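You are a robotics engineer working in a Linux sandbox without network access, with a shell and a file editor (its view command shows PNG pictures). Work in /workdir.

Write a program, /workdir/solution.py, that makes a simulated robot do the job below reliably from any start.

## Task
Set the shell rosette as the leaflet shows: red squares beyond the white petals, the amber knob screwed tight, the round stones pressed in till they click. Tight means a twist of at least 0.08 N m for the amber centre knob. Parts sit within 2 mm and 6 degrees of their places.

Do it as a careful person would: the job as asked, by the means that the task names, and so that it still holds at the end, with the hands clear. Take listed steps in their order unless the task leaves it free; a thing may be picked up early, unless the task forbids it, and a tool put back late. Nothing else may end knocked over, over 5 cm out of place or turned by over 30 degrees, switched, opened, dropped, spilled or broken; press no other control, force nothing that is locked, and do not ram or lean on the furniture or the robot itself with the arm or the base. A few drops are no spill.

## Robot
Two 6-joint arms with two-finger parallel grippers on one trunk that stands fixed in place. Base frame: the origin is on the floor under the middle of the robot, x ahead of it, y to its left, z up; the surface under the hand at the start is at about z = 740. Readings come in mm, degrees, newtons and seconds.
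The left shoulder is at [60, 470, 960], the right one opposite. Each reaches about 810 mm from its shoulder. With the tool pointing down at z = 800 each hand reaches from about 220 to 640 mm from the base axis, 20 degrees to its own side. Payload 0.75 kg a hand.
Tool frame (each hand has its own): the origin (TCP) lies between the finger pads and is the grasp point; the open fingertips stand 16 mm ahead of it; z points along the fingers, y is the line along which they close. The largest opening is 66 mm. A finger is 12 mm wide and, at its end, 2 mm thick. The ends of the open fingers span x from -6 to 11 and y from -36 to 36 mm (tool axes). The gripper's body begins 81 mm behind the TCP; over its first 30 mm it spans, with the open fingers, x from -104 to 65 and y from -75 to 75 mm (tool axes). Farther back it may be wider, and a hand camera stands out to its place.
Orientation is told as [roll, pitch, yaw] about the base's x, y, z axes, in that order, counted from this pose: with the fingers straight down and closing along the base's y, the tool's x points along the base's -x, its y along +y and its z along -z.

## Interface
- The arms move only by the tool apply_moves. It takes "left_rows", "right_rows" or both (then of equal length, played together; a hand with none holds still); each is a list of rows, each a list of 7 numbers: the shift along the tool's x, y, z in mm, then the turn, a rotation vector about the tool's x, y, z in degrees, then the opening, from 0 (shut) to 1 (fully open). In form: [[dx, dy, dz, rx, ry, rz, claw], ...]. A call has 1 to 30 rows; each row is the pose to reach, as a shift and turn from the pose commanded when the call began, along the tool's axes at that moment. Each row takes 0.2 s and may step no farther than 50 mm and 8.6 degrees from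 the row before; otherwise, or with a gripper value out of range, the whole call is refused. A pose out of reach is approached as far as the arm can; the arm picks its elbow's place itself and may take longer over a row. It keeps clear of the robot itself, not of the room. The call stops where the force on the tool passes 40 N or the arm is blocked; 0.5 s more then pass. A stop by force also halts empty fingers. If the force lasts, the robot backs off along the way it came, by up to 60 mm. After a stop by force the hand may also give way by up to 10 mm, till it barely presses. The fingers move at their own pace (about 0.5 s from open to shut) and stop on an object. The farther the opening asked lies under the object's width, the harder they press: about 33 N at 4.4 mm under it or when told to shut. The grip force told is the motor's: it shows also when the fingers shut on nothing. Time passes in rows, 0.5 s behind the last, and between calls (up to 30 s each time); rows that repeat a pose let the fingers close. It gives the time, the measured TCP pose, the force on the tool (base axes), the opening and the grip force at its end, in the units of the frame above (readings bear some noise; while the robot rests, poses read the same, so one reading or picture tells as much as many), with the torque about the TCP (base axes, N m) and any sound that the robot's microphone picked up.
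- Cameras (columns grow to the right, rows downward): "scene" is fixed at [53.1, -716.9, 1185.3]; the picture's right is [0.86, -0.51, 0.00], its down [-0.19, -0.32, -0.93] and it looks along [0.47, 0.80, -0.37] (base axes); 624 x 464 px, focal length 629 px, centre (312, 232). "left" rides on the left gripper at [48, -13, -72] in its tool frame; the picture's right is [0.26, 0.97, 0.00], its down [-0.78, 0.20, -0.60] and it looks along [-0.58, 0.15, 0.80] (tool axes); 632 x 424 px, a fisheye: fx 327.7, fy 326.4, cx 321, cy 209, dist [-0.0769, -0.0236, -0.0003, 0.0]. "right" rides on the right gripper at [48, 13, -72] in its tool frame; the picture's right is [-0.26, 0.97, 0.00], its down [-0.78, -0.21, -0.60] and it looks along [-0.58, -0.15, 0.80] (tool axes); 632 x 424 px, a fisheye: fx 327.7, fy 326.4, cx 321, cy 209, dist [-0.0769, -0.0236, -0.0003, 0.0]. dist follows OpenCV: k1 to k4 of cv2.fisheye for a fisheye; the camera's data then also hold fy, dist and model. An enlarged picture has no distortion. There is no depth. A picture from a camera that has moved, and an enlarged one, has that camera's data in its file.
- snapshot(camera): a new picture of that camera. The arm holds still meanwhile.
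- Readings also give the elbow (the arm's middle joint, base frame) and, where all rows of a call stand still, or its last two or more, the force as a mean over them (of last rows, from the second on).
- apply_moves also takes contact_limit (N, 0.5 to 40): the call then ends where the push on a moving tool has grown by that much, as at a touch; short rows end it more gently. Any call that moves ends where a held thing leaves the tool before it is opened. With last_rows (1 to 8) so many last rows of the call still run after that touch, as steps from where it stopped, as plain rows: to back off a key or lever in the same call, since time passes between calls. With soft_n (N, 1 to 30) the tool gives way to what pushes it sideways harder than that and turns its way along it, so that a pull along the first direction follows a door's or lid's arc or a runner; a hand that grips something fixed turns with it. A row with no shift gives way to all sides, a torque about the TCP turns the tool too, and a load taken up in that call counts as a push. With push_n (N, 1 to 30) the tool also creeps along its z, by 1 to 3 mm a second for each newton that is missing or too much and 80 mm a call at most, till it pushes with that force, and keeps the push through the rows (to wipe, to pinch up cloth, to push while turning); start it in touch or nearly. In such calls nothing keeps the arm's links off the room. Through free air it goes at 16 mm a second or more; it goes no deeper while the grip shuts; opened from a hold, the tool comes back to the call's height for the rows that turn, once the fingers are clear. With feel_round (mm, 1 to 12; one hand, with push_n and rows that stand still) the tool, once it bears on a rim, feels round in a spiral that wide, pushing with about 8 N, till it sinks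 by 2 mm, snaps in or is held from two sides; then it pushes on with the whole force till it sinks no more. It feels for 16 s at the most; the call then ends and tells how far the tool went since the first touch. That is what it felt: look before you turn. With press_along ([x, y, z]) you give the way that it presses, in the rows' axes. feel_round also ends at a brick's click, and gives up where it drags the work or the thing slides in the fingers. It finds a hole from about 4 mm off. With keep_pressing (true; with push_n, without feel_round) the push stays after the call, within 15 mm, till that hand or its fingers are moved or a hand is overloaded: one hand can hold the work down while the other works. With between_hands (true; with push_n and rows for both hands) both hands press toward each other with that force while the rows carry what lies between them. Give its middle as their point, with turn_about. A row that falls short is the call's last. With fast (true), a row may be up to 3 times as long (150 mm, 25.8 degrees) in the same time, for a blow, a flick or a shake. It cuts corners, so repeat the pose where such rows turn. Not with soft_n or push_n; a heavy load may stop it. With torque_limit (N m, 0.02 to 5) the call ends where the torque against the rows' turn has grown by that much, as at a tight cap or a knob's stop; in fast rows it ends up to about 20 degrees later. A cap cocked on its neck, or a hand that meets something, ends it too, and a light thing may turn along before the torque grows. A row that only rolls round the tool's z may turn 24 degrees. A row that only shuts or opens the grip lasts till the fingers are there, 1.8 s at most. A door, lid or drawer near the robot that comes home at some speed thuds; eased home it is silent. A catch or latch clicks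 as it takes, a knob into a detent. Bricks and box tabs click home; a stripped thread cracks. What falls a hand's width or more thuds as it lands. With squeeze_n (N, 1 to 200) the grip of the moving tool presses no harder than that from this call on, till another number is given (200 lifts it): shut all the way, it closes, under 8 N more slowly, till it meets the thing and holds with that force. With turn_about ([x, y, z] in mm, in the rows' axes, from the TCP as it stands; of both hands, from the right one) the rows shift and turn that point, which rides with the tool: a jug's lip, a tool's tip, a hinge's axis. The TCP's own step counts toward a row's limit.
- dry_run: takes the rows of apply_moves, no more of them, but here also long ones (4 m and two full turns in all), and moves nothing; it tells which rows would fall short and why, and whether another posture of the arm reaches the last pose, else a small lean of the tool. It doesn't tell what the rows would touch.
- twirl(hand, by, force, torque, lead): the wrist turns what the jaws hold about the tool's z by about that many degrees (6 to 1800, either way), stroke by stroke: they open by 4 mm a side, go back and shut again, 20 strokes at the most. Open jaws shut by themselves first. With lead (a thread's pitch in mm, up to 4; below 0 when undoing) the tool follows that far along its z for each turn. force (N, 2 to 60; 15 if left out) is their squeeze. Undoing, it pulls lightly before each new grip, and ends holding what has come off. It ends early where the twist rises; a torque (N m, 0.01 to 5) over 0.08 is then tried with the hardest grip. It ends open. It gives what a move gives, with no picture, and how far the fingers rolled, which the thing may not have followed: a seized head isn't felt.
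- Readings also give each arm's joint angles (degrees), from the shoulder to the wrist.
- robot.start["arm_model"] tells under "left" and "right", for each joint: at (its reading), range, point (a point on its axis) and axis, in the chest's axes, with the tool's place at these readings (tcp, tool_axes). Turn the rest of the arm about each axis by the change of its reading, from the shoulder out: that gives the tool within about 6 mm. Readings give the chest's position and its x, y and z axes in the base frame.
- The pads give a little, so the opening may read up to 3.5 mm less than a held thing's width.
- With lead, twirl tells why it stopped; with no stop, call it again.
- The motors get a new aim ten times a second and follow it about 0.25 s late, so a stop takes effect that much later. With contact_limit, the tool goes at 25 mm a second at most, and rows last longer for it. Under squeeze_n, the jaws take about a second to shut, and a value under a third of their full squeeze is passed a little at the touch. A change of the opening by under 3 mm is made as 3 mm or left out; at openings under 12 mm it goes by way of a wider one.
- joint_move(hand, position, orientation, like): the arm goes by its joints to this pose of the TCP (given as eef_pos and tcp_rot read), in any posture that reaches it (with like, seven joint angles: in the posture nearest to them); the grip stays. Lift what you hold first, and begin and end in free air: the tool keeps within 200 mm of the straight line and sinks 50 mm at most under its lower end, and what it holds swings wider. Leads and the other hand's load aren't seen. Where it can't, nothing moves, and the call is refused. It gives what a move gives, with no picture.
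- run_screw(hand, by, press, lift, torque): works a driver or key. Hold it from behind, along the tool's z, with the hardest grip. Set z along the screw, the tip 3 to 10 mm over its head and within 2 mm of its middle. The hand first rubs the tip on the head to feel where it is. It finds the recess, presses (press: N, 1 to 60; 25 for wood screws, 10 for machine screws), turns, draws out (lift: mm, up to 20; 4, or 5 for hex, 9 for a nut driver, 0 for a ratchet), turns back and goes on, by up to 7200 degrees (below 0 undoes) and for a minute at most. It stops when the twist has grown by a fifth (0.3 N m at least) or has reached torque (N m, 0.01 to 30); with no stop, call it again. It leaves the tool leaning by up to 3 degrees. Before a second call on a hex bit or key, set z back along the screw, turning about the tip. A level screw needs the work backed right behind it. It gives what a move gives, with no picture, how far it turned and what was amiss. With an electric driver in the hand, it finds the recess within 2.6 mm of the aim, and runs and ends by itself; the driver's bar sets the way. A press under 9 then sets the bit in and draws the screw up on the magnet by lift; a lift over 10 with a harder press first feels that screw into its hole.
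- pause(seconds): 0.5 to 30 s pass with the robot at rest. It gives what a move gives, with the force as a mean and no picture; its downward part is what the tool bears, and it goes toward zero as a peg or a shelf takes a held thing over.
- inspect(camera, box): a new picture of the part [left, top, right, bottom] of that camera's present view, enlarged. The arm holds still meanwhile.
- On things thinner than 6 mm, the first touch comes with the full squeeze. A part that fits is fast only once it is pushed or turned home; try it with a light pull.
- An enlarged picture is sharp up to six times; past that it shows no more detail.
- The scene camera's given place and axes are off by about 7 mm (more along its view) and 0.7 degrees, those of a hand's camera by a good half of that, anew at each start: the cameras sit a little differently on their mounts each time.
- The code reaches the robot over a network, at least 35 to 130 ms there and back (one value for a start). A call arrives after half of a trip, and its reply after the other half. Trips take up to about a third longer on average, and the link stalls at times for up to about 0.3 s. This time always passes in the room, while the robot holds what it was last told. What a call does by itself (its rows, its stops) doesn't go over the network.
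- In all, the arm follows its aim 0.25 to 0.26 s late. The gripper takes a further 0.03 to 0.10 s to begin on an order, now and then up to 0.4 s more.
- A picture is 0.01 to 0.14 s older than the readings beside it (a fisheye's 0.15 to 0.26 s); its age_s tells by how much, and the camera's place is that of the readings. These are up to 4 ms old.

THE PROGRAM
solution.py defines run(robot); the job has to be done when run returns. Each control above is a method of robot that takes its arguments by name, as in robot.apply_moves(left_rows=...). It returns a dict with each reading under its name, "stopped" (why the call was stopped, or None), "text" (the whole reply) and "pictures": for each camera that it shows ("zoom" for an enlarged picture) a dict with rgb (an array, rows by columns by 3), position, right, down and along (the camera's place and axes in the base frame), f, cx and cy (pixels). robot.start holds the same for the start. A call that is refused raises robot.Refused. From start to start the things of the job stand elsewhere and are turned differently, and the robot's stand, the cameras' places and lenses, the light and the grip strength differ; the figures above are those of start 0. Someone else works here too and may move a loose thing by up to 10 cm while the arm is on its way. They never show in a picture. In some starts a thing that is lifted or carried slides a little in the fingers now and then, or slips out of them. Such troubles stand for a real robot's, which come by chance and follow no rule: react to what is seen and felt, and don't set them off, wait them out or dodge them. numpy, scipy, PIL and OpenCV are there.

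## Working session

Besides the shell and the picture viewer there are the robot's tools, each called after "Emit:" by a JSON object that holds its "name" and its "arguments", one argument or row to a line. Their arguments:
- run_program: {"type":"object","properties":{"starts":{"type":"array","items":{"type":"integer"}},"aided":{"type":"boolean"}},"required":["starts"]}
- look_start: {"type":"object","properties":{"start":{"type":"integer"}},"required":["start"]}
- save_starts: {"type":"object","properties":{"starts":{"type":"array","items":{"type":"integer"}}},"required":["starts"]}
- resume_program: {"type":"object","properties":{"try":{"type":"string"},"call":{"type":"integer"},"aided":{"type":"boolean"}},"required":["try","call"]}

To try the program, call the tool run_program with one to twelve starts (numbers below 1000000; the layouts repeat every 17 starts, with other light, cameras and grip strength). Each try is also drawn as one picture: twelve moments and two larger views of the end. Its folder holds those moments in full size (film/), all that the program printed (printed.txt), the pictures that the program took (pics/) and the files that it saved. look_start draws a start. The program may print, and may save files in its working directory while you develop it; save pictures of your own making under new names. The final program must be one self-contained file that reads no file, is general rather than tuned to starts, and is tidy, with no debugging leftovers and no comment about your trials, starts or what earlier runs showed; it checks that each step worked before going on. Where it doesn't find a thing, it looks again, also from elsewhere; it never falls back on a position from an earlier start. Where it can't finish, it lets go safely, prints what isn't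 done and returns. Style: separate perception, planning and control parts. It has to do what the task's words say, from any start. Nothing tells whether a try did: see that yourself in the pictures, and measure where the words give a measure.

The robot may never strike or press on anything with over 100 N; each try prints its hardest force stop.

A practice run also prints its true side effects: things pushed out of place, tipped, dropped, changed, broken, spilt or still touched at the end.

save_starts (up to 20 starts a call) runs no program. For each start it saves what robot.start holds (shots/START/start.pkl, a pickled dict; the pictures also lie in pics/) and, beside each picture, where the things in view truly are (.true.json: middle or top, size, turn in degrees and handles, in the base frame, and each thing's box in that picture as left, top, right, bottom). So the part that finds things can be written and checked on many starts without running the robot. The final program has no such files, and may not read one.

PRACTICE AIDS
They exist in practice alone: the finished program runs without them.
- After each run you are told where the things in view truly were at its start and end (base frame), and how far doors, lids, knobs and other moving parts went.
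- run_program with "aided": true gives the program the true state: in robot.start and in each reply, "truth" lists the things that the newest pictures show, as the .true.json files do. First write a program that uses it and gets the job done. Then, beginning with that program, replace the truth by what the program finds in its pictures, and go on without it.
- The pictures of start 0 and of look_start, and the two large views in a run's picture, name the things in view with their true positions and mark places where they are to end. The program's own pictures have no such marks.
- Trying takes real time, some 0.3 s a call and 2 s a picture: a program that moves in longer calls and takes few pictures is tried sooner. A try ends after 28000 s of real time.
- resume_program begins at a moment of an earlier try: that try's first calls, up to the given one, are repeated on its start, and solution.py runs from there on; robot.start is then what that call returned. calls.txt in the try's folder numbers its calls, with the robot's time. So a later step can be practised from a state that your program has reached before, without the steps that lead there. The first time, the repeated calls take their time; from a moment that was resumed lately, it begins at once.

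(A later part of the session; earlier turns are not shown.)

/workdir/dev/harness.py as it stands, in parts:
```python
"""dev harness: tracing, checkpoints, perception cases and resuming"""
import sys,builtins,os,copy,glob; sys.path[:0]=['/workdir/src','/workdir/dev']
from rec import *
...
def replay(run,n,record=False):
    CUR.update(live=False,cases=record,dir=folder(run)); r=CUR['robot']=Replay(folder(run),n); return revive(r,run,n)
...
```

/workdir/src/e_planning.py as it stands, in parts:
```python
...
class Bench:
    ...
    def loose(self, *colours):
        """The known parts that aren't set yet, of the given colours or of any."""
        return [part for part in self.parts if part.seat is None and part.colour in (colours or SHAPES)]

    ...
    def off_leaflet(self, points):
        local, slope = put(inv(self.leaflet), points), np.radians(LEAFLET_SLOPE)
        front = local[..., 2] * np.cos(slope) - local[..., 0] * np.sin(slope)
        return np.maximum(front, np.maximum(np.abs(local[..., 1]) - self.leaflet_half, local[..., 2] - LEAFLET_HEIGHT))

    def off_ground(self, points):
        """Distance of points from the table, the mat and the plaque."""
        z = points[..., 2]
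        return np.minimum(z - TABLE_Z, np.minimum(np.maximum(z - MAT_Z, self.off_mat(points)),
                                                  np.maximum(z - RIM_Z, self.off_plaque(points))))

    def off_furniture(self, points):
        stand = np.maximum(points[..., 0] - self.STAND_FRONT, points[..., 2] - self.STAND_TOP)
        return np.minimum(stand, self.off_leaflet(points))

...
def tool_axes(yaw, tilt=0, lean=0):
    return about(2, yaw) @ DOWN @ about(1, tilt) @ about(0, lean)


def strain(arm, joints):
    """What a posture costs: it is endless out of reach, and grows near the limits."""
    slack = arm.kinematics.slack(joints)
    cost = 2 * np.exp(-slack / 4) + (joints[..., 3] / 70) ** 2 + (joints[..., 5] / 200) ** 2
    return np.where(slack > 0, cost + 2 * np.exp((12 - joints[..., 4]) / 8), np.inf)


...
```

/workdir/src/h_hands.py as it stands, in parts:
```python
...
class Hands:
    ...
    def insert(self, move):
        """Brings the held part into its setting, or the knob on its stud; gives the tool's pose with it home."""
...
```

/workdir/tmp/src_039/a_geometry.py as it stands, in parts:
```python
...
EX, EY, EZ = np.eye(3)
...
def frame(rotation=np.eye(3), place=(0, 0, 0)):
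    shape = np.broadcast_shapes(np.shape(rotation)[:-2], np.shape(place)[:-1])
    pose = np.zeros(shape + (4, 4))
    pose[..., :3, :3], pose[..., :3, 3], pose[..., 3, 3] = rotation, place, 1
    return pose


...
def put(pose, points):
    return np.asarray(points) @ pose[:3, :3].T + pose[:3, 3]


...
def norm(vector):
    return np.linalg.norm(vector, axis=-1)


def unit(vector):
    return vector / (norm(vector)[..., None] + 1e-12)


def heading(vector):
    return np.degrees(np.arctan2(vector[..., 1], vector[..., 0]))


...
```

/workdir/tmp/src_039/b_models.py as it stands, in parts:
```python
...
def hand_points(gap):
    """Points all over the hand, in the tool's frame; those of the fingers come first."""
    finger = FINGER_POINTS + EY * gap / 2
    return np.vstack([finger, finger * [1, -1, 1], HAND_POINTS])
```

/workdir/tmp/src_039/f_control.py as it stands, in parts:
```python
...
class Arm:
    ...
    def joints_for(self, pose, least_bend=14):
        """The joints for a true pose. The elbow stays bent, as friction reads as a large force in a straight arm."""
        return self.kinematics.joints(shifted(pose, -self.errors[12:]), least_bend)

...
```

Emit:
{"name": "run_program", "arguments": {
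  "starts": [67,72,75,76,77,78,79,80,81,82,83,84],
  "aided": true
}}

```text
start 67: the program ran to its end; ended at 1905 s after 958 calls; force stops 0; side effects: none; picture: runs/040_start67/film.png
truly, at the start (base frame, mm): round plaque middle [531.0, -8.0, 764.0], turned -90.0 degrees; white shell petal middle [517.0, 247.0, 757.0], turned 5.0 degrees; red square stone middle [562.0, -346.0, 747.0], turned 4.0 degrees; pink shell petal middle [442.0, 173.0, 757.0], turned -10.0 degrees; blue square stone middle [474.0, -221.0, 757.0], turned -115.0 degrees; white shell petal middle [438.0, 275.0, 757.0], turned 113.0 degrees; red square stone middle [413.0, -274.0, 757.0], turned 159.0 degrees; pink shell petal middle [632.0, 146.0, 757.0], turned -4.0 degrees; blue square stone middle [587.0, -168.0, 757.0], turned 120.0 degrees; white shell petal middle [583.0, 191.0, 757.0], turned -149.0 degrees; red square stone middle [587.0, -279.0, 757.0], turned -114.0 degrees; pink shell petal middle [517.0, 172.0, 757.0], turned 175.0 degrees; blue square stone middle [502.0, -179.0, 757.0], turned -86.0 degrees; teal round stone middle [372.0, 163.0, 757.0], turned -90.0 degrees; teal round stone middle [391.0, 114.0, 757.0], turned -19.0 degrees; teal round stone middle [386.0, 58.0, 757.0], turned -27.0 degrees
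truly, at the end (base frame, mm): round plaque middle [530.0, -4.0, 764.0], turned -92.0 degrees; white shell petal middle [573.0, -5.0, 777.0], turned -1.0 degrees; red square stone middle [612.0, -7.0, 777.0], turned 43.0 degrees; pink shell petal middle [552.0, 32.0, 777.0], turned 59.0 degrees; blue square stone middle [569.0, -76.0, 777.0], turned -107.0 degrees; white shell petal middle [508.0, -41.0, 777.0], turned -122.0 degrees; red square stone middle [487.0, -74.0, 777.0], turned 103.0 degrees; pink shell petal middle [550.0, -42.0, 777.0], turned -62.0 degrees; blue square stone middle [573.0, 66.0, 777.0], turned 103.0 degrees; white shell petal middle [510.0, 34.0, 777.0], turned 118.0 degrees; red square stone middle [491.0, 67.0, 777.0], turned -17.0 degrees; pink shell petal middle [487.0, -3.0, 777.0], turned 178.0 degrees; blue square stone middle [448.0, -2.0, 777.0], turned -47.0 degrees; teal round stone middle [465.0, 36.0, 777.0], turned -65.0 degrees; teal round stone middle [532.0, 72.0, 777.0], turned 23.0 degrees; teal round stone middle [595.0, -44.0, 777.0], turned -75.0 degrees
Setback: the teal round stone isn't where it was seen.
The rosette is set.
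real 1228

start 72: the program ran to its end; ended at 1728 s after 857 calls; force stops 0; side effects: none; picture: runs/040_start72/film.png
truly, at the start (base frame, mm): round plaque middle [483.0, 21.0, 764.0], turned -17.0 degrees; white shell petal middle [467.0, 342.0, 757.0], turned 103.0 degrees; red square stone middle [421.0, -241.0, 757.0], turned -74.0 degrees; pink shell petal middle [403.0, 218.0, 757.0], turned -12.0 degrees; blue square stone middle [368.0, -164.0, 757.0], turned 39.0 degrees; white shell petal middle [406.0, 293.0, 757.0], turned 8.0 degrees; red square stone middle [348.0, -202.0, 757.0], turned 118.0 degrees; pink shell petal middle [575.0, 249.0, 757.0], turned 94.0 degrees; blue square stone middle [489.0, -159.0, 757.0], turned 177.0 degrees; white shell petal middle [555.0, 317.0, 757.0], turned -132.0 degrees; red square stone middle [559.0, -258.0, 757.0], turned -31.0 degrees; pink shell petal middle [471.0, 196.0, 757.0], turned 176.0 degrees; blue square stone middle [427.0, -153.0, 757.0], turned 55.0 degrees; teal round stone middle [330.0, 245.0, 757.0], turned -6.0 degrees; teal round stone middle [304.0, 170.0, 757.0], turned -119.0 degrees; teal round stone middle [314.0, 113.0, 757.0], turned -51.0 degrees
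truly, at the end (base frame, mm): round plaque middle [483.0, 20.0, 764.0], turned -17.0 degrees; white shell petal middle [470.0, -21.0, 777.0], turned -108.0 degrees; red square stone middle [427.0, 79.0, 777.0], turned -2.0 degrees; pink shell petal middle [495.0, 61.0, 777.0], turned 73.0 degrees; blue square stone middle [538.0, -41.0, 777.0], turned 88.0 degrees; white shell petal middle [453.0, 51.0, 777.0], turned 133.0 degrees; red square stone middle [458.0, -58.0, 777.0], turned 118.0 degrees; pink shell petal middle [512.0, -12.0, 777.0], turned -48.0 degrees; blue square stone middle [507.0, 98.0, 777.0], turned -152.0 degrees; white shell petal middle [524.0, 29.0, 777.0], turned 13.0 degrees; red square stone middle [562.0, 38.0, 777.0], turned -32.0 degrees; pink shell petal middle [441.0, 11.0, 777.0], turned -167.0 degrees; blue square stone middle [403.0, 1.0, 777.0], turned 58.0 degrees; teal round stone middle [500.0, -54.0, 777.0], turned 144.0 degrees; teal round stone middle [427.0, -32.0, 777.0], turned -118.0 degrees; teal round stone middle [466.0, 94.0, 777.0], turned -36.0 degrees
Setback: the teal round stone doesn't go home.
The rosette is set.
real 1145

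start 75: the program ran to its end; ended at 1728 s after 872 calls; force stops 0; side effects: none; picture: runs/040_start75/film.png
truly, at the start (base frame, mm): round plaque middle [537.0, 49.0, 764.0], turned -87.0 degrees; white shell petal middle [488.0, 292.0, 757.0], turned 67.0 degrees; red square stone middle [488.0, -203.0, 757.0], turned -33.0 degrees; pink shell petal middle [421.0, 183.0, 757.0], turned -121.0 degrees; blue square stone middle [426.0, -158.0, 757.0], turned -58.0 degrees; white shell petal middle [429.0, 324.0, 757.0], turned 175.0 degrees; red square stone middle [453.0, -264.0, 757.0], turned 74.0 degrees; pink shell petal middle [633.0, 211.0, 757.0], turned -69.0 degrees; blue square stone middle [618.0, -172.0, 757.0], turned -59.0 degrees; white shell petal middle [618.0, 347.0, 757.0], turned -122.0 degrees; red square stone middle [617.0, -253.0, 757.0], turned 80.0 degrees; pink shell petal middle [512.0, 190.0, 757.0], turned 163.0 degrees; blue square stone middle [564.0, -171.0, 757.0], turned 20.0 degrees; teal round stone middle [369.0, 140.0, 757.0], turned -135.0 degrees; teal round stone middle [320.0, 112.0, 747.0], turned 93.0 degrees; teal round stone middle [374.0, 96.0, 757.0], turned -87.0 degrees
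truly, at the end (base frame, mm): round plaque middle [541.0, 51.0, 764.0], turned -99.0 degrees; white shell petal middle [525.0, 91.0, 777.0], turned 111.0 degrees; red square stone middle [489.0, -13.0, 777.0], turned -84.0 degrees; pink shell petal middle [567.0, 84.0, 777.0], turned 51.0 degrees; blue square stone middle [592.0, 114.0, 777.0], turned 96.0 degrees; white shell petal middle [514.0, 18.0, 777.0], turned -129.0 degrees; red square stone middle [511.0, 127.0, 777.0], turned 156.0 degrees; pink shell petal middle [556.0, 11.0, 777.0], turned -68.0 degrees; blue square stone middle [570.0, -26.0, 777.0], turned -24.0 degrees; white shell petal middle [583.0, 44.0, 777.0], turned -9.0 degrees; red square stone middle [622.0, 38.0, 777.0], turned 126.0 degrees; pink shell petal middle [498.0, 58.0, 777.0], turned 171.0 degrees; blue square stone middle [460.0, 63.0, 777.0], turned 36.0 degrees; teal round stone middle [552.0, 126.0, 777.0], turned -168.0 degrees; teal round stone middle [612.0, 78.0, 777.0], turned 62.0 degrees; teal round stone middle [470.0, 23.0, 777.0], turned -155.0 degrees
The rosette is set.
real 1119

start 76: the program ran to its end; ended at 1687 s after 862 calls; force stops 0; side effects: none; picture: runs/040_start76/film.png
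truly, at the start (base frame, mm): round plaque middle [526.0, 67.0, 764.0], turned -85.0 degrees; white shell petal middle [482.0, 367.0, 757.0], turned -73.0 degrees; red square stone middle [567.0, -198.0, 757.0], turned 70.0 degrees; pink shell petal middle [420.0, 238.0, 757.0], turned -5.0 degrees; blue square stone middle [419.0, -157.0, 757.0], turned 109.0 degrees; white shell petal middle [363.0, 296.0, 757.0], turned -172.0 degrees; red square stone middle [478.0, -170.0, 757.0], turned 7.0 degrees; pink shell petal middle [641.0, 249.0, 751.0], turned 97.0 degrees; blue square stone middle [610.0, -86.0, 757.0], turned 149.0 degrees; white shell petal middle [543.0, 409.0, 747.0], turned 0.0 degrees; red square stone middle [610.0, -201.0, 757.0], turned 133.0 degrees; pink shell petal middle [491.0, 267.0, 757.0], turned 6.0 degrees; blue square stone middle [523.0, -114.0, 757.0], turned -86.0 degrees; teal round stone middle [331.0, 240.0, 757.0], turned 78.0 degrees; teal round stone middle [322.0, 192.0, 757.0], turned -2.0 degrees; teal round stone middle [362.0, 108.0, 757.0], turned -85.0 degrees
truly, at the end (base frame, mm): round plaque middle [526.0, 67.0, 764.0], turned -82.0 degrees; white shell petal middle [510.0, 28.0, 777.0], turned -113.0 degrees; red square stone middle [476.0, 132.0, 777.0], turned 83.0 degrees; pink shell petal middle [484.0, 61.0, 777.0], turned -172.0 degrees; blue square stone middle [576.0, 2.0, 777.0], turned 83.0 degrees; white shell petal middle [500.0, 101.0, 777.0], turned 128.0 degrees; red square stone middle [495.0, -8.0, 777.0], turned 23.0 degrees; pink shell petal middle [552.0, 33.0, 777.0], turned -53.0 degrees; blue square stone middle [558.0, 143.0, 777.0], turned 113.0 degrees; white shell petal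 middle [569.0, 73.0, 777.0], turned 7.0 degrees; red square stone middle [607.0, 78.0, 777.0], turned 143.0 degrees; pink shell petal middle [542.0, 107.0, 777.0], turned 68.0 degrees; blue square stone middle [445.0, 56.0, 777.0], turned -128.0 degrees; teal round stone middle [536.0, -8.0, 777.0], turned 11.0 degrees; teal round stone middle [466.0, 21.0, 777.0], turned -6.0 degrees; teal round stone middle [516.0, 143.0, 777.0], turned -116.0 degrees
The rosette is set.
real 1123

start 77: the program ran to its end; ended at 1904 s after 941 calls; force stops 0; side effects: none; picture: runs/040_start77/film.png
truly, at the start (base frame, mm): round plaque middle [487.0, 22.0, 764.0], turned -89.0 degrees; white shell petal middle [414.0, 357.0, 747.0], turned 15.0 degrees; red square stone middle [507.0, -184.0, 757.0], turned 124.0 degrees; pink shell petal middle [395.0, 200.0, 757.0], turned -9.0 degrees; blue square stone middle [365.0, -114.0, 757.0], turned 50.0 degrees; white shell petal middle [357.0, 260.0, 757.0], turned 31.0 degrees; red square stone middle [387.0, -167.0, 757.0], turned 172.0 degrees; pink shell petal middle [545.0, 202.0, 757.0], turned -1.0 degrees; blue square stone middle [567.0, -124.0, 757.0], turned 35.0 degrees; white shell petal middle [578.0, 269.0, 757.0], turned 124.0 degrees; red square stone middle [571.0, -260.0, 757.0], turned 164.0 degrees; pink shell petal middle [468.0, 183.0, 757.0], turned 142.0 degrees; blue square stone middle [504.0, -137.0, 757.0], turned 127.0 degrees; teal round stone middle [287.0, 172.0, 757.0], turned 143.0 degrees; teal round stone middle [320.0, 98.0, 757.0], turned 83.0 degrees; teal round stone middle [277.0, 35.0, 752.0], turned 31.0 degrees
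truly, at the end (base frame, mm): round plaque middle [489.0, 19.0, 764.0], turned -94.0 degrees; white shell petal middle [531.0, 16.0, 777.0], turned -4.0 degrees; red square stone middle [452.0, 92.0, 777.0], turned 161.0 degrees; pink shell petal middle [512.0, 55.0, 777.0], turned 57.0 degrees; blue square stone middle [534.0, 87.0, 777.0], turned -169.0 degrees; white shell petal middle [470.0, 57.0, 777.0], turned 116.0 degrees; red square stone middle [443.0, -49.0, 777.0], turned 101.0 degrees; pink shell petal middle [446.0, 22.0, 777.0], turned 176.0 degrees; blue square stone middle [525.0, -55.0, 777.0], turned 71.0 degrees; white shell petal middle [465.0, -17.0, 777.0], turned -123.0 degrees; red square stone middle [570.0, 14.0, 777.0], turned -139.0 degrees; pink shell petal middle [508.0, -19.0, 777.0], turned -64.0 degrees; blue square stone middle [408.0, 24.0, 777.0], turned 131.0 degrees; teal round stone middle [421.0, -14.0, 777.0], turned 132.0 degrees; teal round stone middle [494.0, 95.0, 777.0], turned 69.0 degrees; teal round stone middle [484.0, -57.0, 777.0], turned -164.0 degrees
Setback: the amber knob isn't where it was seen.
Setback: the arm was stopped on its way or lost its load.
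The rosette is set.
real 1212

start 78: the program ran to its end; ended at 1586 s after 816 calls; force stops 0; side effects: none; picture: runs/040_start78/film.png
truly, at the start (base frame, mm): round plaque middle [480.0, 77.0, 764.0], turned -90.0 degrees; white shell petal middle [455.0, 327.0, 757.0], turned -37.0 degrees; red square stone middle [476.0, -230.0, 757.0], turned -25.0 degrees; pink shell petal middle [394.0, 236.0, 757.0], turned -80.0 degrees; blue square stone middle [358.0, -97.0, 757.0], turned -94.0 degrees; white shell petal middle [389.0, 371.0, 757.0], turned 155.0 degrees; red square stone middle [414.0, -192.0, 757.0], turned -58.0 degrees; pink shell petal middle [558.0, 293.0, 757.0], turned -171.0 degrees; blue square stone middle [572.0, -62.0, 757.0], turned 45.0 degrees; white shell petal middle [531.0, 369.0, 757.0], turned -70.0 degrees; red square stone middle [583.0, -159.0, 757.0], turned 142.0 degrees; pink shell petal middle [465.0, 257.0, 757.0], turned 175.0 degrees; blue square stone middle [438.0, -61.0, 757.0], turned -66.0 degrees; teal round stone middle [326.0, 280.0, 757.0], turned 99.0 degrees; teal round stone middle [267.0, 192.0, 747.0], turned -17.0 degrees; teal round stone middle [286.0, 123.0, 757.0], turned 176.0 degrees
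truly, at the end (base frame, mm): round plaque middle [476.0, 75.0, 764.0], turned -89.0 degrees; white shell petal middle [456.0, 37.0, 777.0], turned -119.0 degrees; red square stone middle [434.0, 145.0, 777.0], turned -14.0 degrees; pink shell petal middle [497.0, 112.0, 777.0], turned 61.0 degrees; blue square stone middle [516.0, 146.0, 777.0], turned 16.0 degrees; white shell petal middle [519.0, 75.0, 777.0], turned 1.0 degrees; red square stone middle [436.0, 3.0, 777.0], turned -74.0 degrees; pink shell petal middle [499.0, 38.0, 777.0], turned -59.0 degrees; blue square stone middle [518.0, 4.0, 777.0], turned 76.0 degrees; white shell petal middle [454.0, 111.0, 777.0], turned 121.0 degrees; red square stone middle [558.0, 76.0, 777.0], turned 136.0 degrees; pink shell petal middle [434.0, 74.0, 777.0], turned -180.0 degrees; blue square stone middle [394.0, 73.0, 777.0], turned -44.0 degrees; teal round stone middle [411.0, 35.0, 777.0], turned 94.0 degrees; teal round stone middle [478.0, -1.0, 777.0], turned -63.0 degrees; teal round stone middle [475.0, 151.0, 777.0], turned -156.0 degrees
Setback: the blue square isn't where it was seen.
The rosette is set.
real 1053

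start 79: the program ran to its end; ended at 1655 s after 875 calls; force stops 0; side effects: none; picture: runs/040_start79/film.png
truly, at the start (base frame, mm): round plaque middle [491.0, 80.0, 764.0], turned -6.0 degrees; white shell petal middle [424.0, 439.0, 755.0], turned 77.0 degrees; red square stone middle [438.0, -168.0, 757.0], turned 95.0 degrees; pink shell petal middle [381.0, 276.0, 757.0], turned -138.0 degrees; blue square stone middle [382.0, -57.0, 757.0], turned -106.0 degrees; white shell petal middle [382.0, 350.0, 757.0], turned 24.0 degrees; red square stone middle [368.0, -172.0, 757.0], turned 109.0 degrees; pink shell petal middle [512.0, 298.0, 757.0], turned -74.0 degrees; blue square stone middle [522.0, -61.0, 757.0], turned -78.0 degrees; white shell petal middle [483.0, 410.0, 757.0], turned 4.0 degrees; red square stone middle [556.0, -133.0, 757.0], turned -30.0 degrees; pink shell petal middle [461.0, 273.0, 757.0], turned -76.0 degrees; blue square stone middle [411.0, -103.0, 757.0], turned 58.0 degrees; teal round stone middle [321.0, 294.0, 757.0], turned -91.0 degrees; teal round stone middle [284.0, 240.0, 757.0], turned 73.0 degrees; teal round stone middle [318.0, 180.0, 757.0], turned -91.0 degrees
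truly, at the end (base frame, mm): round plaque middle [489.0, 76.0, 764.0], turned -9.0 degrees; white shell petal middle [528.0, 92.0, 777.0], turned 21.0 degrees; red square stone middle [476.0, -5.0, 777.0], turned 127.0 degrees; pink shell petal middle [495.0, 118.0, 777.0], turned 81.0 degrees; blue square stone middle [501.0, 157.0, 777.0], turned -54.0 degrees; white shell petal middle [455.0, 103.0, 777.0], turned 141.0 degrees; red square stone middle [424.0, 127.0, 777.0], turned -174.0 degrees; pink shell petal middle [522.0, 50.0, 777.0], turned -38.0 degrees; blue square stone middle [412.0, 46.0, 777.0], turned -24.0 degrees; white shell petal middle [483.0, 34.0, 777.0], turned -99.0 degrees; red square stone middle [565.0, 106.0, 777.0], turned -24.0 degrees; pink shell petal middle [449.0, 61.0, 777.0], turned -159.0 degrees; blue square stone middle [553.0, 25.0, 777.0], turned 96.0 degrees; teal round stone middle [441.0, 17.0, 777.0], turned -110.0 degrees; teal round stone middle [564.0, 65.0, 777.0], turned -68.0 degrees; teal round stone middle [461.0, 147.0, 777.0], turned -83.0 degrees
Setback: the teal round stone doesn't lie as it was seen.
Setback: the teal round stone isn't where it was seen.
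The rosette is set.
real 1124

start 80: the program ran to its end; ended at 1794 s after 950 calls; force stops 0; side effects: none; picture: runs/040_start80/film.png
truly, at the start (base frame, mm): round plaque middle [580.0, -23.0, 764.0], turned -90.0 degrees; white shell petal middle [510.0, 286.0, 757.0], turned -62.0 degrees; red square stone middle [529.0, -249.0, 757.0], turned 49.0 degrees; pink shell petal middle [475.0, 159.0, 757.0], turned -135.0 degrees; blue square stone middle [490.0, -203.0, 757.0], turned -105.0 degrees; white shell petal middle [476.0, 225.0, 757.0], turned -20.0 degrees; red square stone middle [490.0, -268.0, 757.0], turned -98.0 degrees; pink shell petal middle [624.0, 170.0, 757.0], turned 82.0 degrees; blue square stone middle [660.0, -191.0, 757.0], turned 52.0 degrees; white shell petal middle [632.0, 284.0, 757.0], turned 64.0 degrees; red square stone middle [678.0, -275.0, 757.0], turned 155.0 degrees; pink shell petal middle [556.0, 209.0, 757.0], turned -49.0 degrees; blue square stone middle [587.0, -218.0, 757.0], turned -79.0 degrees; teal round stone middle [367.0, 189.0, 747.0], turned 174.0 degrees; teal round stone middle [390.0, 106.0, 757.0], turned 0.0 degrees; teal round stone middle [412.0, 52.0, 757.0], turned -64.0 degrees
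truly, at the end (base frame, mm): round plaque middle [579.0, -22.0, 764.0], turned -88.0 degrees; white shell petal middle [556.0, 14.0, 777.0], turned 124.0 degrees; red square stone middle [540.0, -94.0, 777.0], turned 18.0 degrees; pink shell petal middle [601.0, -58.0, 777.0], turned -58.0 degrees; blue square stone middle [622.0, -91.0, 777.0], turned -13.0 degrees; white shell petal middle [559.0, -59.0, 777.0], turned -118.0 degrees; red square stone middle [534.0, 47.0, 777.0], turned -13.0 degrees; pink shell petal middle [536.0, -24.0, 777.0], turned -177.0 degrees; blue square stone middle [616.0, 50.0, 777.0], turned 17.0 degrees; white shell petal middle [621.0, -20.0, 777.0], turned 2.0 degrees; red square stone middle [661.0, -19.0, 777.0], turned -133.0 degrees; pink shell petal middle [599.0, 16.0, 777.0], turned 63.0 degrees; blue square stone middle [497.0, -26.0, 777.0], turned -43.0 degrees; teal round stone middle [511.0, 13.0, 777.0], turned 179.0 degrees; teal round stone middle [515.0, -63.0, 777.0], turned -8.0 degrees; teal round stone middle [575.0, 54.0, 777.0], turned -29.0 degrees
The rosette is set.
real 1234

start 81: the program ran to its end; ended at 1724 s after 880 calls; force stops 0; side effects: none; picture: runs/040_start81/film.png
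truly, at the start (base frame, mm): round plaque middle [480.0, 27.0, 764.0], turned -90.0 degrees; white shell petal middle [465.0, 282.0, 757.0], turned 5.0 degrees; red square stone middle [460.0, -218.0, 757.0], turned -84.0 degrees; pink shell petal middle [412.0, 182.0, 757.0], turned 114.0 degrees; blue square stone middle [407.0, -139.0, 757.0], turned 32.0 degrees; white shell petal middle [436.0, 352.0, 753.0], turned 88.0 degrees; red square stone middle [424.0, -234.0, 757.0], turned -108.0 degrees; pink shell petal middle [579.0, 186.0, 757.0], turned -149.0 degrees; blue square stone middle [581.0, -153.0, 757.0], turned -75.0 degrees; white shell petal middle [615.0, 318.0, 753.0], turned -23.0 degrees; red square stone middle [568.0, -224.0, 757.0], turned 176.0 degrees; pink shell petal middle [465.0, 207.0, 757.0], turned 175.0 degrees; blue square stone middle [531.0, -117.0, 757.0], turned -31.0 degrees; teal round stone middle [305.0, 206.0, 757.0], turned 0.0 degrees; teal round stone middle [290.0, 157.0, 757.0], turned 84.0 degrees; teal round stone middle [285.0, 97.0, 757.0], turned -55.0 degrees
truly, at the end (base frame, mm): round plaque middle [480.0, 24.0, 764.0], turned -89.0 degrees; white shell petal middle [459.0, -13.0, 777.0], turned -119.0 degrees; red square stone middle [440.0, -47.0, 777.0], turned -74.0 degrees; pink shell petal middle [437.0, 24.0, 777.0], turned -179.0 degrees; blue square stone middle [522.0, -46.0, 777.0], turned 75.0 degrees; white shell petal middle [458.0, 61.0, 777.0], turned 121.0 degrees; red square stone middle [438.0, 95.0, 777.0], turned -104.0 degrees; pink shell petal middle [502.0, -12.0, 777.0], turned -59.0 degrees; blue square stone middle [519.0, 96.0, 777.0], turned -74.0 degrees; white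 shell petal middle [522.0, 25.0, 777.0], turned 1.0 degrees; red square stone middle [562.0, 26.0, 777.0], turned -134.0 degrees; pink shell petal middle [501.0, 62.0, 777.0], turned 61.0 degrees; blue square stone middle [398.0, 23.0, 777.0], turned -44.0 degrees; teal round stone middle [481.0, -52.0, 777.0], turned -12.0 degrees; teal round stone middle [414.0, 61.0, 777.0], turned 78.0 degrees; teal round stone middle [545.0, 64.0, 777.0], turned -41.0 degrees
Setback: the white petal doesn't sit in its setting.
Setback: the teal round stone isn't where it was seen.
The rosette is set.
real 1151

start 82: the program ran to its end; ended at 1860 s after 964 calls; force stops 0; side effects: none; picture: runs/040_start82/film.png
truly, at the start (base frame, mm): round plaque middle [530.0, 77.0, 764.0], turned -90.0 degrees; white shell petal middle [516.0, 356.0, 757.0], turned 76.0 degrees; red square stone middle [510.0, -168.0, 757.0], turned -84.0 degrees; pink shell petal middle [440.0, 257.0, 757.0], turned -10.0 degrees; blue square stone middle [403.0, -81.0, 757.0], turned 116.0 degrees; white shell petal middle [440.0, 332.0, 757.0], turned 10.0 degrees; red square stone middle [460.0, -198.0, 757.0], turned 117.0 degrees; pink shell petal middle [659.0, 247.0, 754.0], turned -38.0 degrees; blue square stone middle [623.0, -93.0, 757.0], turned -134.0 degrees; white shell petal middle [603.0, 309.0, 757.0], turned -39.0 degrees; red square stone middle [628.0, -255.0, 749.0], turned 37.0 degrees; pink shell petal middle [515.0, 257.0, 757.0], turned 175.0 degrees; blue square stone middle [561.0, -146.0, 757.0], turned 174.0 degrees; teal round stone middle [352.0, 272.0, 757.0], turned 26.0 degrees; teal round stone middle [351.0, 206.0, 757.0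], turned 15.0 degrees; teal round stone middle [346.0, 148.0, 757.0], turned 24.0 degrees
truly, at the end (base frame, mm): round plaque middle [534.0, 82.0, 764.0], turned -90.0 degrees; white shell petal middle [577.0, 82.0, 777.0], turned 0.0 degrees; red square stone middle [494.0, 11.0, 777.0], turned -75.0 degrees; pink shell petal middle [555.0, 119.0, 777.0], turned 60.0 degrees; blue square stone middle [575.0, 11.0, 777.0], turned 165.0 degrees; white shell petal middle [512.0, 119.0, 777.0], turned 121.0 degrees; red square stone middle [492.0, 152.0, 777.0], turned 165.0 degrees; pink shell petal middle [556.0, 45.0, 777.0], turned -59.0 degrees; blue square stone middle [574.0, 153.0, 777.0], turned -164.0 degrees; white shell petal middle [513.0, 45.0, 777.0], turned -119.0 degrees; red square stone middle [616.0, 82.0, 777.0], turned -45.0 degrees; pink shell petal middle [491.0, 82.0, 777.0], turned -180.0 degrees; blue square stone middle [452.0, 81.0, 777.0], turned -135.0 degrees; teal round stone middle [535.0, 6.0, 777.0], turned -137.0 degrees; teal round stone middle [468.0, 43.0, 778.0], turned 5.0 degrees; teal round stone middle [534.0, 158.0, 777.0], turned 48.0 degrees
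Setback: the arm was stopped on its way or lost its load.
The rosette is set.
real 1230

start 83: the program ran to its end; ended at 1810 s after 943 calls; force stops 0; side effects: none; picture: runs/040_start83/film.png
truly, at the start (base frame, mm): round plaque middle [500.0, -41.0, 764.0], turned -92.0 degrees; white shell petal middle [450.0, 293.0, 747.0], turned 0.0 degrees; red square stone middle [494.0, -266.0, 757.0], turned 40.0 degrees; pink shell petal middle [376.0, 118.0, 757.0], turned -22.0 degrees; blue square stone middle [408.0, -200.0, 757.0], turned -61.0 degrees; white shell petal middle [358.0, 237.0, 757.0], turned 44.0 degrees; red square stone middle [404.0, -250.0, 757.0], turned 34.0 degrees; pink shell petal middle [564.0, 155.0, 757.0], turned -150.0 degrees; blue square stone middle [532.0, -225.0, 757.0], turned -75.0 degrees; white shell petal middle [542.0, 243.0, 757.0], turned 159.0 degrees; red square stone middle [528.0, -327.0, 757.0], turned -133.0 degrees; pink shell petal middle [442.0, 114.0, 757.0], turned 31.0 degrees; blue square stone middle [497.0, -227.0, 757.0], turned 110.0 degrees; teal round stone middle [313.0, 135.0, 757.0], turned -89.0 degrees; teal round stone middle [299.0, 84.0, 757.0], turned -124.0 degrees; teal round stone middle [326.0, -8.0, 757.0], turned 90.0 degrees
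truly, at the end (base frame, mm): round plaque middle [501.0, -38.0, 764.0], turned -87.0 degrees; white shell petal middle [544.0, -36.0, 777.0], turned 3.0 degrees; red square stone middle [457.0, 31.0, 777.0], turned 78.0 degrees; pink shell petal middle [524.0, -74.0, 777.0], turned -57.0 degrees; blue square stone middle [419.0, -42.0, 777.0], turned -42.0 degrees; white shell petal middle [478.0, -2.0, 777.0], turned 122.0 degrees; red square stone middle [463.0, -111.0, 777.0], turned 18.0 degrees; pink shell petal middle [458.0, -40.0, 777.0], turned -178.0 degrees; blue square stone middle [538.0, 35.0, 777.0], turned -162.0 degrees; white shell petal middle [481.0, -76.0, 777.0], turned -118.0 degrees; red square stone middle [582.0, -34.0, 777.0], turned -42.0 degrees; pink shell petal middle [520.0, 1.0, 777.0], turned 63.0 degrees; blue square stone middle [545.0, -107.0, 777.0], turned 168.0 degrees; teal round stone middle [433.0, -3.0, 777.0], turned -100.0 degrees; teal round stone middle [497.0, 38.0, 777.0], turned -126.0 degrees; teal round stone middle [437.0, -79.0, 777.0], turned 125.0 degrees
Setback: the pink petal isn't where it was seen.
Setback: the fingers don't get down round their aim.
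The rosette is set.
real 1194

start 84: the program ran to its end; ended at 1348 s after 640 calls; force stops 0; side effects: none; picture: runs/040_start84/film.png
truly, at the start (base frame, mm): round plaque middle [531.0, -8.0, 764.0], turned -90.0 degrees; white shell petal middle [517.0, 247.0, 757.0], turned 5.0 degrees; red square stone middle [562.0, -346.0, 747.0], turned 4.0 degrees; pink shell petal middle [442.0, 172.0, 757.0], turned -10.0 degrees; blue square stone middle [474.0, -221.0, 757.0], turned -115.0 degrees; white shell petal middle [438.0, 274.0, 757.0], turned 113.0 degrees; red square stone middle [413.0, -275.0, 757.0], turned 159.0 degrees; pink shell petal middle [632.0, 146.0, 757.0], turned -4.0 degrees; blue square stone middle [587.0, -168.0, 757.0], turned 120.0 degrees; white shell petal middle [583.0, 191.0, 757.0], turned -149.0 degrees; red square stone middle [587.0, -279.0, 757.0], turned -115.0 degrees; pink shell petal middle [517.0, 172.0, 757.0], turned 175.0 degrees; blue square stone middle [502.0, -179.0, 757.0], turned -87.0 degrees; teal round stone middle [372.0, 163.0, 757.0], turned -90.0 degrees; teal round stone middle [391.0, 114.0, 757.0], turned -19.0 degrees; teal round stone middle [386.0, 58.0, 757.0], turned -28.0 degrees
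truly, at the end (base frame, mm): round plaque middle [418.0, 48.0, 764.0], turned -93.0 degrees; white shell petal middle [461.0, 46.0, 777.0], turned -3.0 degrees; red square stone middle [562.0, -346.0, 747.0], turned 4.0 degrees; pink shell petal middle [441.0, 84.0, 777.0], turned 57.0 degrees; blue square stone middle [474.0, -220.0, 757.0], turned -115.0 degrees; white shell petal middle [395.0, 12.0, 777.0], turned -123.0 degrees; red square stone middle [413.0, -274.0, 757.0], turned 159.0 degrees; pink shell petal middle [727.0, 144.0, 747.0], turned -73.0 degrees; blue square stone middle [586.0, -168.0, 757.0], turned 120.0 degrees; white shell petal middle [398.0, 86.0, 777.0], turned 116.0 degrees; red square stone middle [587.0, -279.0, 757.0], turned -115.0 degrees; pink shell petal middle [375.0, 50.0, 777.0], turned 177.0 degrees; blue square stone middle [501.0, -178.0, 757.0], turned -87.0 degrees; teal round stone middle [371.0, 163.0, 757.0], turned -90.0 degrees; teal round stone middle [395.0, 189.0, 757.0], turned -59.0 degrees; teal round stone middle [400.0, 221.0, 757.0], turned -9.0 degrees
Setback: the arm was stopped on its way or lost its load.
Setback: there is no way to grip the pink petal.
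Setback: there is no way to grip the pink petal.
Setback: there is no way to grip the pink petal.
Setback: there is no way to grip the pink petal.
Setback: there is no way to grip the pink petal.
Setback: there is no way to grip the pink petal.
Setback: there is no way to grip the pink petal.
Setback: there is no way to grip the pink petal.
Setback: there is no way to grip the pink petal.
Setback: there is no way to grip the pink petal.
Setback: there is no way to grip the pink petal.
Setback: there is no way to grip the pink petal.
Setback: there is no way to grip the pink petal.
Setback: there is no way to grip the pink petal.
enough
real 818
```

```bash
cd /workdir && grep -v "settled\|plaque\|sync\|stroke\|tighten" runs/040_start84/trace.txt | awk '$1>=380' | cut -c1-150 | head -70; grep -h " tie " runs/040*/trace.txt
```

```text
 382 in hand [-0.1 -0.1 -0.6 -0.0 0.3 0.1] 0.93
 382 as held [-50.4 53.7 56.3 -9.8 67.2 -104.6] [0.4] -0.19 -0.59
 387 lowered [-0.1 0.3 0.4] 5.10 TRUE z 777 tilt 0
 390 ==== press left 0.00
 392 seat white [-0.2 0.4 0.5 -1.1 1.0 -0.2] 0.53 TRUE z 777 tilt 0
 397 touch [-0.5 -0.2 -1.1] 3.70 TRUE z 777 tilt 0
 398 press 5 [-0.1 -0.2 -1.4] 14.70 TRUE z 777 tilt 1
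 400 ==== white [523.9 246.7 757.7] 0 1
 402 measure white 1 0.96 0.28 [520.9 251.0 751.5] [0.0 0.0 1.0] 0.01
 402 plan left True tilt 10.01 10.00
 404 pick refit [0.7 -0.6 0.4 -0.0 -0.0 -0.1] 0.96
 407 shut 20.70 22.70 [1.5 -1.1 -1.0]
 410 in hand [-3.9 -0.2 0.3 0.0 -0.2 -0.1] 0.82
 410 as held [-48.2 55.6 52.3 7.5 65.3 -48.6] [0.2] -0.30 -1.02
 415 lowered [-0.7 0.6 0.8] 4.30 TRUE z 778 tilt 0
 418 ==== press left 5.00
 420 seat white [0.2 -0.1 0.2 0.0 0.2 -0.1] 0.95 TRUE z 777 tilt 0
 425 touch [1.3 -1.1 -0.3] 4.50 TRUE z 777 tilt 0
 426 press 5 [0.7 -0.5 -0.4] 10.20 TRUE z 777 tilt 1
 428 ==== pink [450.0 173.0 757.7] 0 3
 430 measure pink 1 0.93 0.28 [446.4 175.0 750.4] [0.0 -0.0 1.0] 0.01
 430 plan left False tilt 0.01 0.00
 433 pick refit [0.3 0.1 0.2 0.0 -0.0 -0.1] 0.97
 436 shut 38.60 40.20 [0.7 -0.1 0.3]
 439 in hand [0.4 0.0 0.0 -0.0 -0.2 0.1] 0.90
 441 down [-0.6 0.0 0.9]
 444 ==== pink [521.8 171.6 757.7] 0 3
 446 measure pink 1 0.96 0.20 [519.9 175.4 751.2] [0.0 -0.0 1.0] 0.01
 446 plan left True tilt 0.01 0.00
 448 pick refit [-0.2 0.0 0.1 0.0 0.0 -0.1] 0.98
 452 shut 20.70 22.70 [-0.3 -0.4 -1.2]
 455 in hand [0.2 0.1 -0.4 0.0 -0.1 -0.2] 0.89
 455 as held [-52.8 46.5 70.1 -0.5 63.6 -50.3] [0.1] -0.13 -2.08
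 461 lowered [0.2 0.3 1.5] 6.80 TRUE z 778 tilt 1
 464 ==== press left 0.00
 466 seat pink [-0.3 0.3 0.2 0.4 0.8 0.4] 0.86 TRUE z 777 tilt 0
 470 touch [1.0 0.3 -0.7] 4.90 TRUE z 777 tilt 0
 471 press 5 [0.8 0.3 -0.8] 9.20 TRUE z 777 tilt 0
 473 ==== pink [641.8 145.9 757.7] 0 2
 475 measure pink 1 0.96 0.19 [636.5 149.7 751.6] [0.0 0.0 1.0] 0.01
 475 plan left True tilt 30.01 30.00
 477 pick refit [0.3 -0.4 0.4 -0.0 -0.0 -0.0] 0.97
 482 shut 20.70 22.70 [-1.2 -1.4 -1.2]
 484 !! None stopped in row 1 (left hand): the held thing left the tool; the commanded pose is now the 
 484 SETBACK the arm was stopped on its way or lost its load
 489 stock pink [729.1 147.0 757.7]
 489 ==== pink [729.1 147.0 757.7] 0 2
 491 measure pink 1 0.91 0.01 [731.7 147.3 757.7] [-0.0 -0.0 -1.0] 0.01
 494 measure pink 2 0.84 0.01 [731.7 147.4 744.5] [0.0 0.0 1.0] 0.04
 496 measure pink 3 0.95 0.03 [731.4 147.4 757.6] [0.0 -0.0 -1.0] 0.03
 496 ==== pink [731.4 147.4 750.9] 1 2
 498 measure pink 1 0.87 0.07 [731.2 147.1 757.4] [-0.0 0.0 -1.0] 0.01
 501 measure pink 2 0.90 0.00 [731.6 146.9 757.7] [0.0 -0.0 -1.0] 0.02
 503 measure pink 3 0.92 0.03 [731.7 147.5 757.7] [0.0 0.0 -1.0] 0.05
 503 SETBACK there is no way to grip the pink petal
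 505 ==== pink [461.6 212.9 757.7] 1 2
 507 measure pink 1 0.91 0.20 [461.8 212.6 751.1] [0.0 -0.0 1.0] 0.02
 507 plan left True tilt 0.02 0.00
 509 pick refit [-0.6 0.2 -0.1 0.0 -0.0 -0.2] 0.96
 513 shut 20.70 22.70 [1.2 -1.0 0.1]
 516 in hand [-0.1 0.0 -0.5 0.0 0.4 -0.1] 0.89
 516 as held [-44.6 49.7 63.4 -0.6 66.3 78.1] [0.2] 0.53 0.17
 519 lowered [-0.1 0.7 0.5] 4.50 TRUE z 777 tilt 0
 522 ==== press left 0.00
 524 seat pink [-0.3 0.2 0.2 -0.4 0.2 -0.5] 0.62 TRUE z 777 tilt 0
 528 touch [0.6 -0.2 -0.2] 3.70 TRUE z 777 tilt 0
 529 press 5 [0.4 -0.2 -0.3] 11.60 TRUE z 777 tilt 0
 531 ==== pink [731.7 147.5 751.0] 2 1
 533 measure pink 1 0.93 0.04 [731.8 147.4 757.8] [0.0 -0.0 -1.0] 0.02
 536 measure pink 2 0.84 0.08 [731.8 147.2 744.8] [0.0 -0.0 1.0] 0.05
  96 tie left [0.0 -0.2 0.2 0.1 -0.1 0.1]
  94 tie left [-0.2 0.5 -0.3 -0.1 0.1 -0.1]
  93 tie left [-0.3 -0.1 -0.6 -0.1 0.0 0.1]
  96 tie left [-0.1 0.0 -0.1 -0.1 -0.0 0.1]
  94 tie left [0.2 -0.3 0.2 -0.1 -0.1 0.2]
  91 tie left [0.0 -0.2 -0.2 -0.1 0.0 0.1]
  96 tie left [0.2 -0.3 -0.0 0.1 -0.3 -0.0]
  94 tie left [-0.1 -0.8 0.3 -0.2 0.1 0.1]
  94 tie left [-0.3 0.2 0.0 -0.2 0.2 -0.1]
  98 tie left [0.2 0.3 -0.0 -0.2 -0.0 -0.0]
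  96 tie left [0.0 0.2 -0.4 -0.0 -0.1 0.1]
  93 tie left [-0.0 0.0 0.0 0.1 -0.1 0.1]
```

View /workdir/runs/040_start84/film.png

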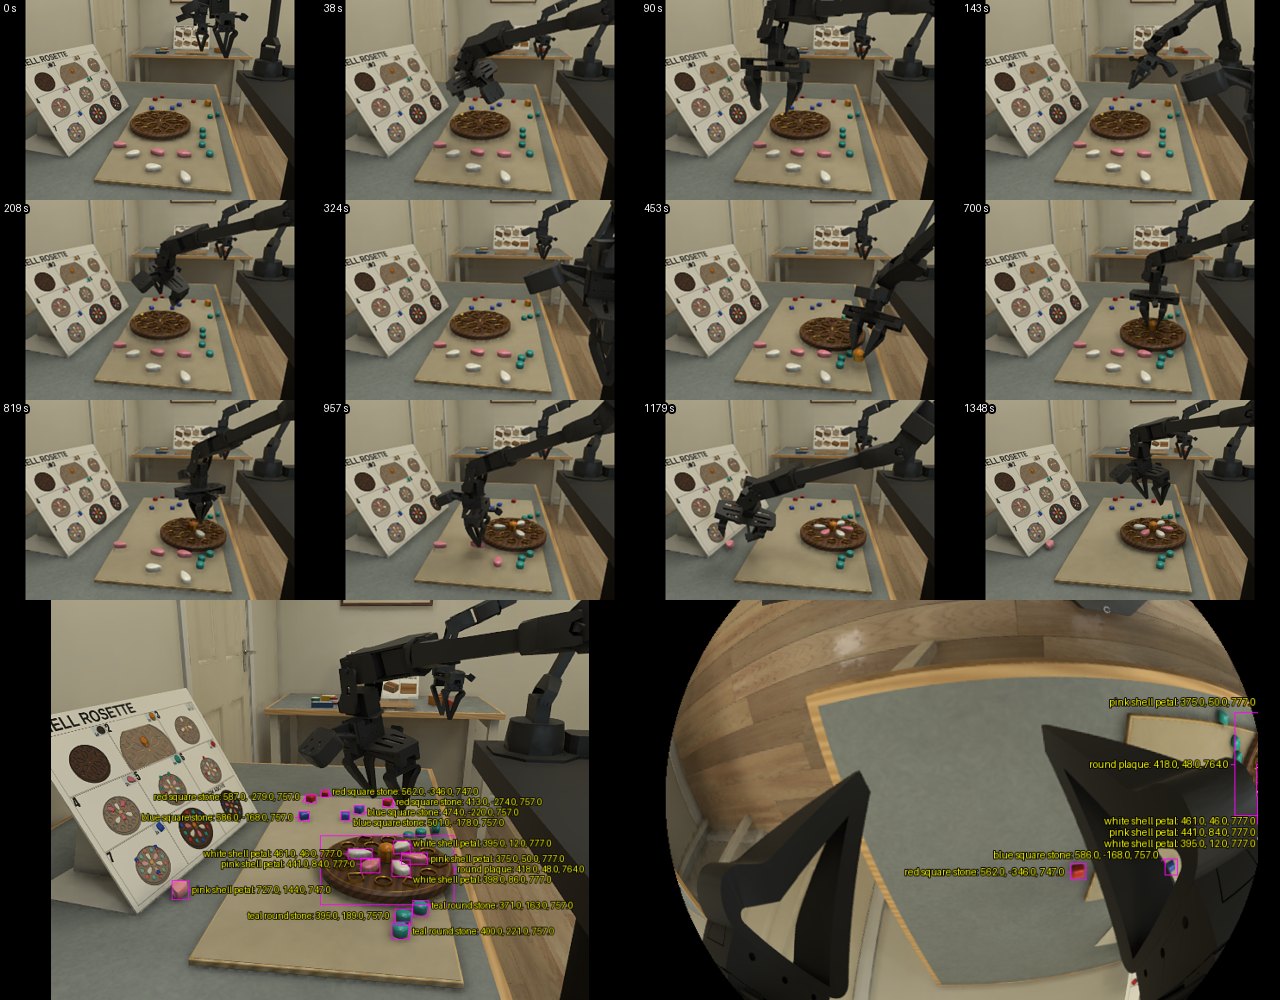

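```bash
cd /workdir && ls runs/040_start84/ck | sort -n | tail -16 | tr '\n' ' '; sed -n '/^class Kinematics/,$p' src/a_geometry.py; cat > /tmp/q.py <<'E'
import sys; sys.path.insert(0,'/workdir/dev')
from harness import *
globals().update({k:v for k,v in M.items() if not k.startswith('__')})
job=replay('040_start84',531); b=job.bench; arm=job.arms[0]
print(b.mat[:3,3],b.mat_half,b.leaflet[:3,3],heading(b.leaflet[:3,0]),b.leaflet_half)
part=[p for p in b.loose('pink')][0]; print(part.place,part.pose)
d=unit((part.place-arm.kinematics.shoulder)*[1,1,0]); print(norm((part.place-arm.kinematics.shoulder)[:2]),heading(d),b.off_leaflet(part.place))
for tilt in (-30,-35,-40,-45,-50,30,35,40,45,50):
    ax=tool_axes(heading(d),tilt); r=np.arange(600,820,2.); T=frame(ax,(arm.kinematics.shoulder*[1,1,0]+r[:,None]*d+748*EZ)-ax@TIP)
    out=[]
    for lb in (14,5):
        J=arm.joints_for(T,lb); s=strain(arm,J); ok=np.isfinite(s); out+= [r[ok].max() if ok.any() else None, r[s<6].max() if (s<6).any() else None]
    T=frame(ax,part.place*[1,1,0]+748*EZ-ax@TIP); P=put(T,hand_points(34))
    print(tilt,ax[:,2].round(2),out,'ground',b.off_ground(P).min().round(1),'furn',b.off_furniture(P).min().round(1),arm.joints_for(T))
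E
python3 /tmp/q.py
```

```text
505.pkl 522.pkl 531.pkl 541.pkl 550.pkl 560.pkl 564.pkl 574.pkl 583.pkl 592.pkl 601.pkl 610.pkl 618.pkl 622.pkl 632.pkl 640.pkl class Kinematics:
    """Waist, shoulder, elbow, forearm roll, wrist pitch and wrist roll of one arm."""

    LOW = np.array([-170, -95, 8, -165, 12, -168.0])
    HIGH = np.array([170, 66, 165, 165, 121, 168.0])
    FLANGE = about(1, -90) @ DOWN

    def __init__(self, model, chest):
        points = np.array(model["point"]) + chest
        upper = points[3] - points[1]
        self.shoulder = points[1]
        self.upper, self.fore = norm(upper), norm(points[5] - points[3])
        self.hand = norm(np.array(model["tcp"]) + chest - points[5])
        self.crank = np.degrees(np.arctan2(norm(upper[:2]), upper[2])) - model["at"][1]

    def links(self, joints):
        """Elbow, wrist and the forearm's axes."""
        q = np.moveaxis(np.asarray(joints), -1, 0)
        waist = about(2, q[0])
        elbow = self.shoulder + self.upper * (waist @ about(1, q[1] + self.crank))[..., 2]
        forearm = waist @ about(1, q[1] + q[2] - 90)
        return elbow, elbow + self.fore * forearm[..., 0], forearm

    def pose(self, joints):
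        q = np.moveaxis(np.asarray(joints), -1, 0)
        _, wrist, forearm = self.links(joints)
        axes = forearm @ about(0, q[3]) @ about(1, q[4]) @ about(0, q[5]) @ self.FLANGE
        return frame(axes, wrist + self.hand * axes[..., 2])

    def joints(self, pose, least_bend=0.5):
        """The joints for a pose; one that would leave the elbow less bent is drawn toward the shoulder."""
        wrist = pose[..., :3, 3] - self.hand * pose[..., :3, 2] - self.shoulder
        span = np.clip(norm(wrist), 60, norm(self.upper * EX + self.fore * about(2, least_bend)[..., 0]))
        slope = np.arctan2(norm(wrist[..., :2]), wrist[..., 2])
        lift, drop = (np.arccos((a * a + span * span - b * b) / (2 * a * span))
                      for a, b in ((self.upper, self.fore), (self.fore, self.upper)))
        waist, shoulder = heading(wrist), np.degrees(slope - lift) - self.crank
        pitch = np.degrees(slope + drop)
        forearm = about(2, waist) @ about(1, pitch - 90)
        m = np.swapaxes(forearm, -1, -2) @ pose[..., :3, :3] @ self.FLANGE.T
        hand = np.degrees([np.arctan2(m[..., 1, 0], -m[..., 2, 0]),
                           np.arccos(np.clip(m[..., 0, 0], -1, 1)),
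                           np.arctan2(m[..., 0, 1], m[..., 0, 2])])
        return np.stack([waist, shoulder, pitch - shoulder, *hand], -1)

    def slopes(self, joints, point=np.zeros(3)):
        """How a point of the tool shifts and turns for a degree of each joint, one column each."""
        here, *moved = self.pose(joints + 0.01 * np.eye(7, 6, -1)) @ frame(place=point)
        return np.array([offset(here, pose) for pose in moved]).T / 0.01

    def slack(self, joints):
        """How far the joints are from their nearest limit; negative when out of reach."""
        room = np.minimum(joints - self.LOW, self.HIGH - joints).min(-1)
        return np.minimum(room, joints[..., 2] - self.crank - 16)
[496.8  -5.  750. ] [161.2 310. ] [716.7  -6.  740. ] -8.913887832841448 232.0
[731.7 147.5 751. ] [[  0.3  -1.    0.  731.7]
 [ -1.   -0.3  -0.  147.5]
 [  0.    0.   -1.  757.7]
 [  0.    0.    0.    1. ]]
744.9390499427602 -25.652530342921985 12.204383102487713
-30 [ 0.5 -0.2 -0.9] [np.float64(686.0), np.float64(686.0), np.float64(686.0), np.float64(686.0)] ground 5.5 furn 3.0 [-25.9  73.9  25.2   0.1  50.8  -0.3]
-35 [ 0.5 -0.2 -0.8] [np.float64(700.0), np.float64(700.0), np.float64(700.0), np.float64(700.0)] ground 5.1 furn 3.4 [-25.9  74.9  25.2   0.2  44.9  -0.3]
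-40 [ 0.6 -0.3 -0.8] [np.float64(710.0), np.float64(710.0), np.float64(710.0), np.float64(710.0)] ground 4.8 furn 3.7 [-25.9  76.   25.2   0.2  38.8  -0.4]
-45 [ 0.6 -0.3 -0.7] [np.float64(720.0), np.float64(720.0), np.float64(720.0), np.float64(720.0)] ground 4.5 furn 4.1 [-25.9  75.5  28.9   0.3  30.6  -0.5]
-50 [ 0.7 -0.3 -0.6] [np.float64(726.0), np.float64(726.0), np.float64(726.0), np.float64(726.0)] ground -1.0 furn 4.5 [-25.9  71.6  39.7   0.6  18.7  -0.7]
30 [-0.5  0.2 -0.9] [None, None, None, None] ground 5.5 furn -113.6 [-25.8  73.6  25.2  -0.1 111.1  -0.2]
35 [-0.5  0.2 -0.8] [None, None, None, None] ground 5.1 furn -123.2 [-25.8  74.3  25.2  -0.1 115.5  -0.2]
40 [-0.6  0.3 -0.8] [None, None, None, None] ground 4.8 furn -131.7 [-25.8  75.   25.2  -0.1 119.8  -0.2]
45 [-0.6  0.3 -0.7] [None, None, None, None] ground 0.6 furn -139.0 [-25.8  75.8  25.2  -0.1 124.   -0.2]
50 [-0.7  0.3 -0.6] [None, None, None, None] ground -12.0 furn -145.1 [-25.8  76.6  25.2  -0.2 128.2  -0.2]
```

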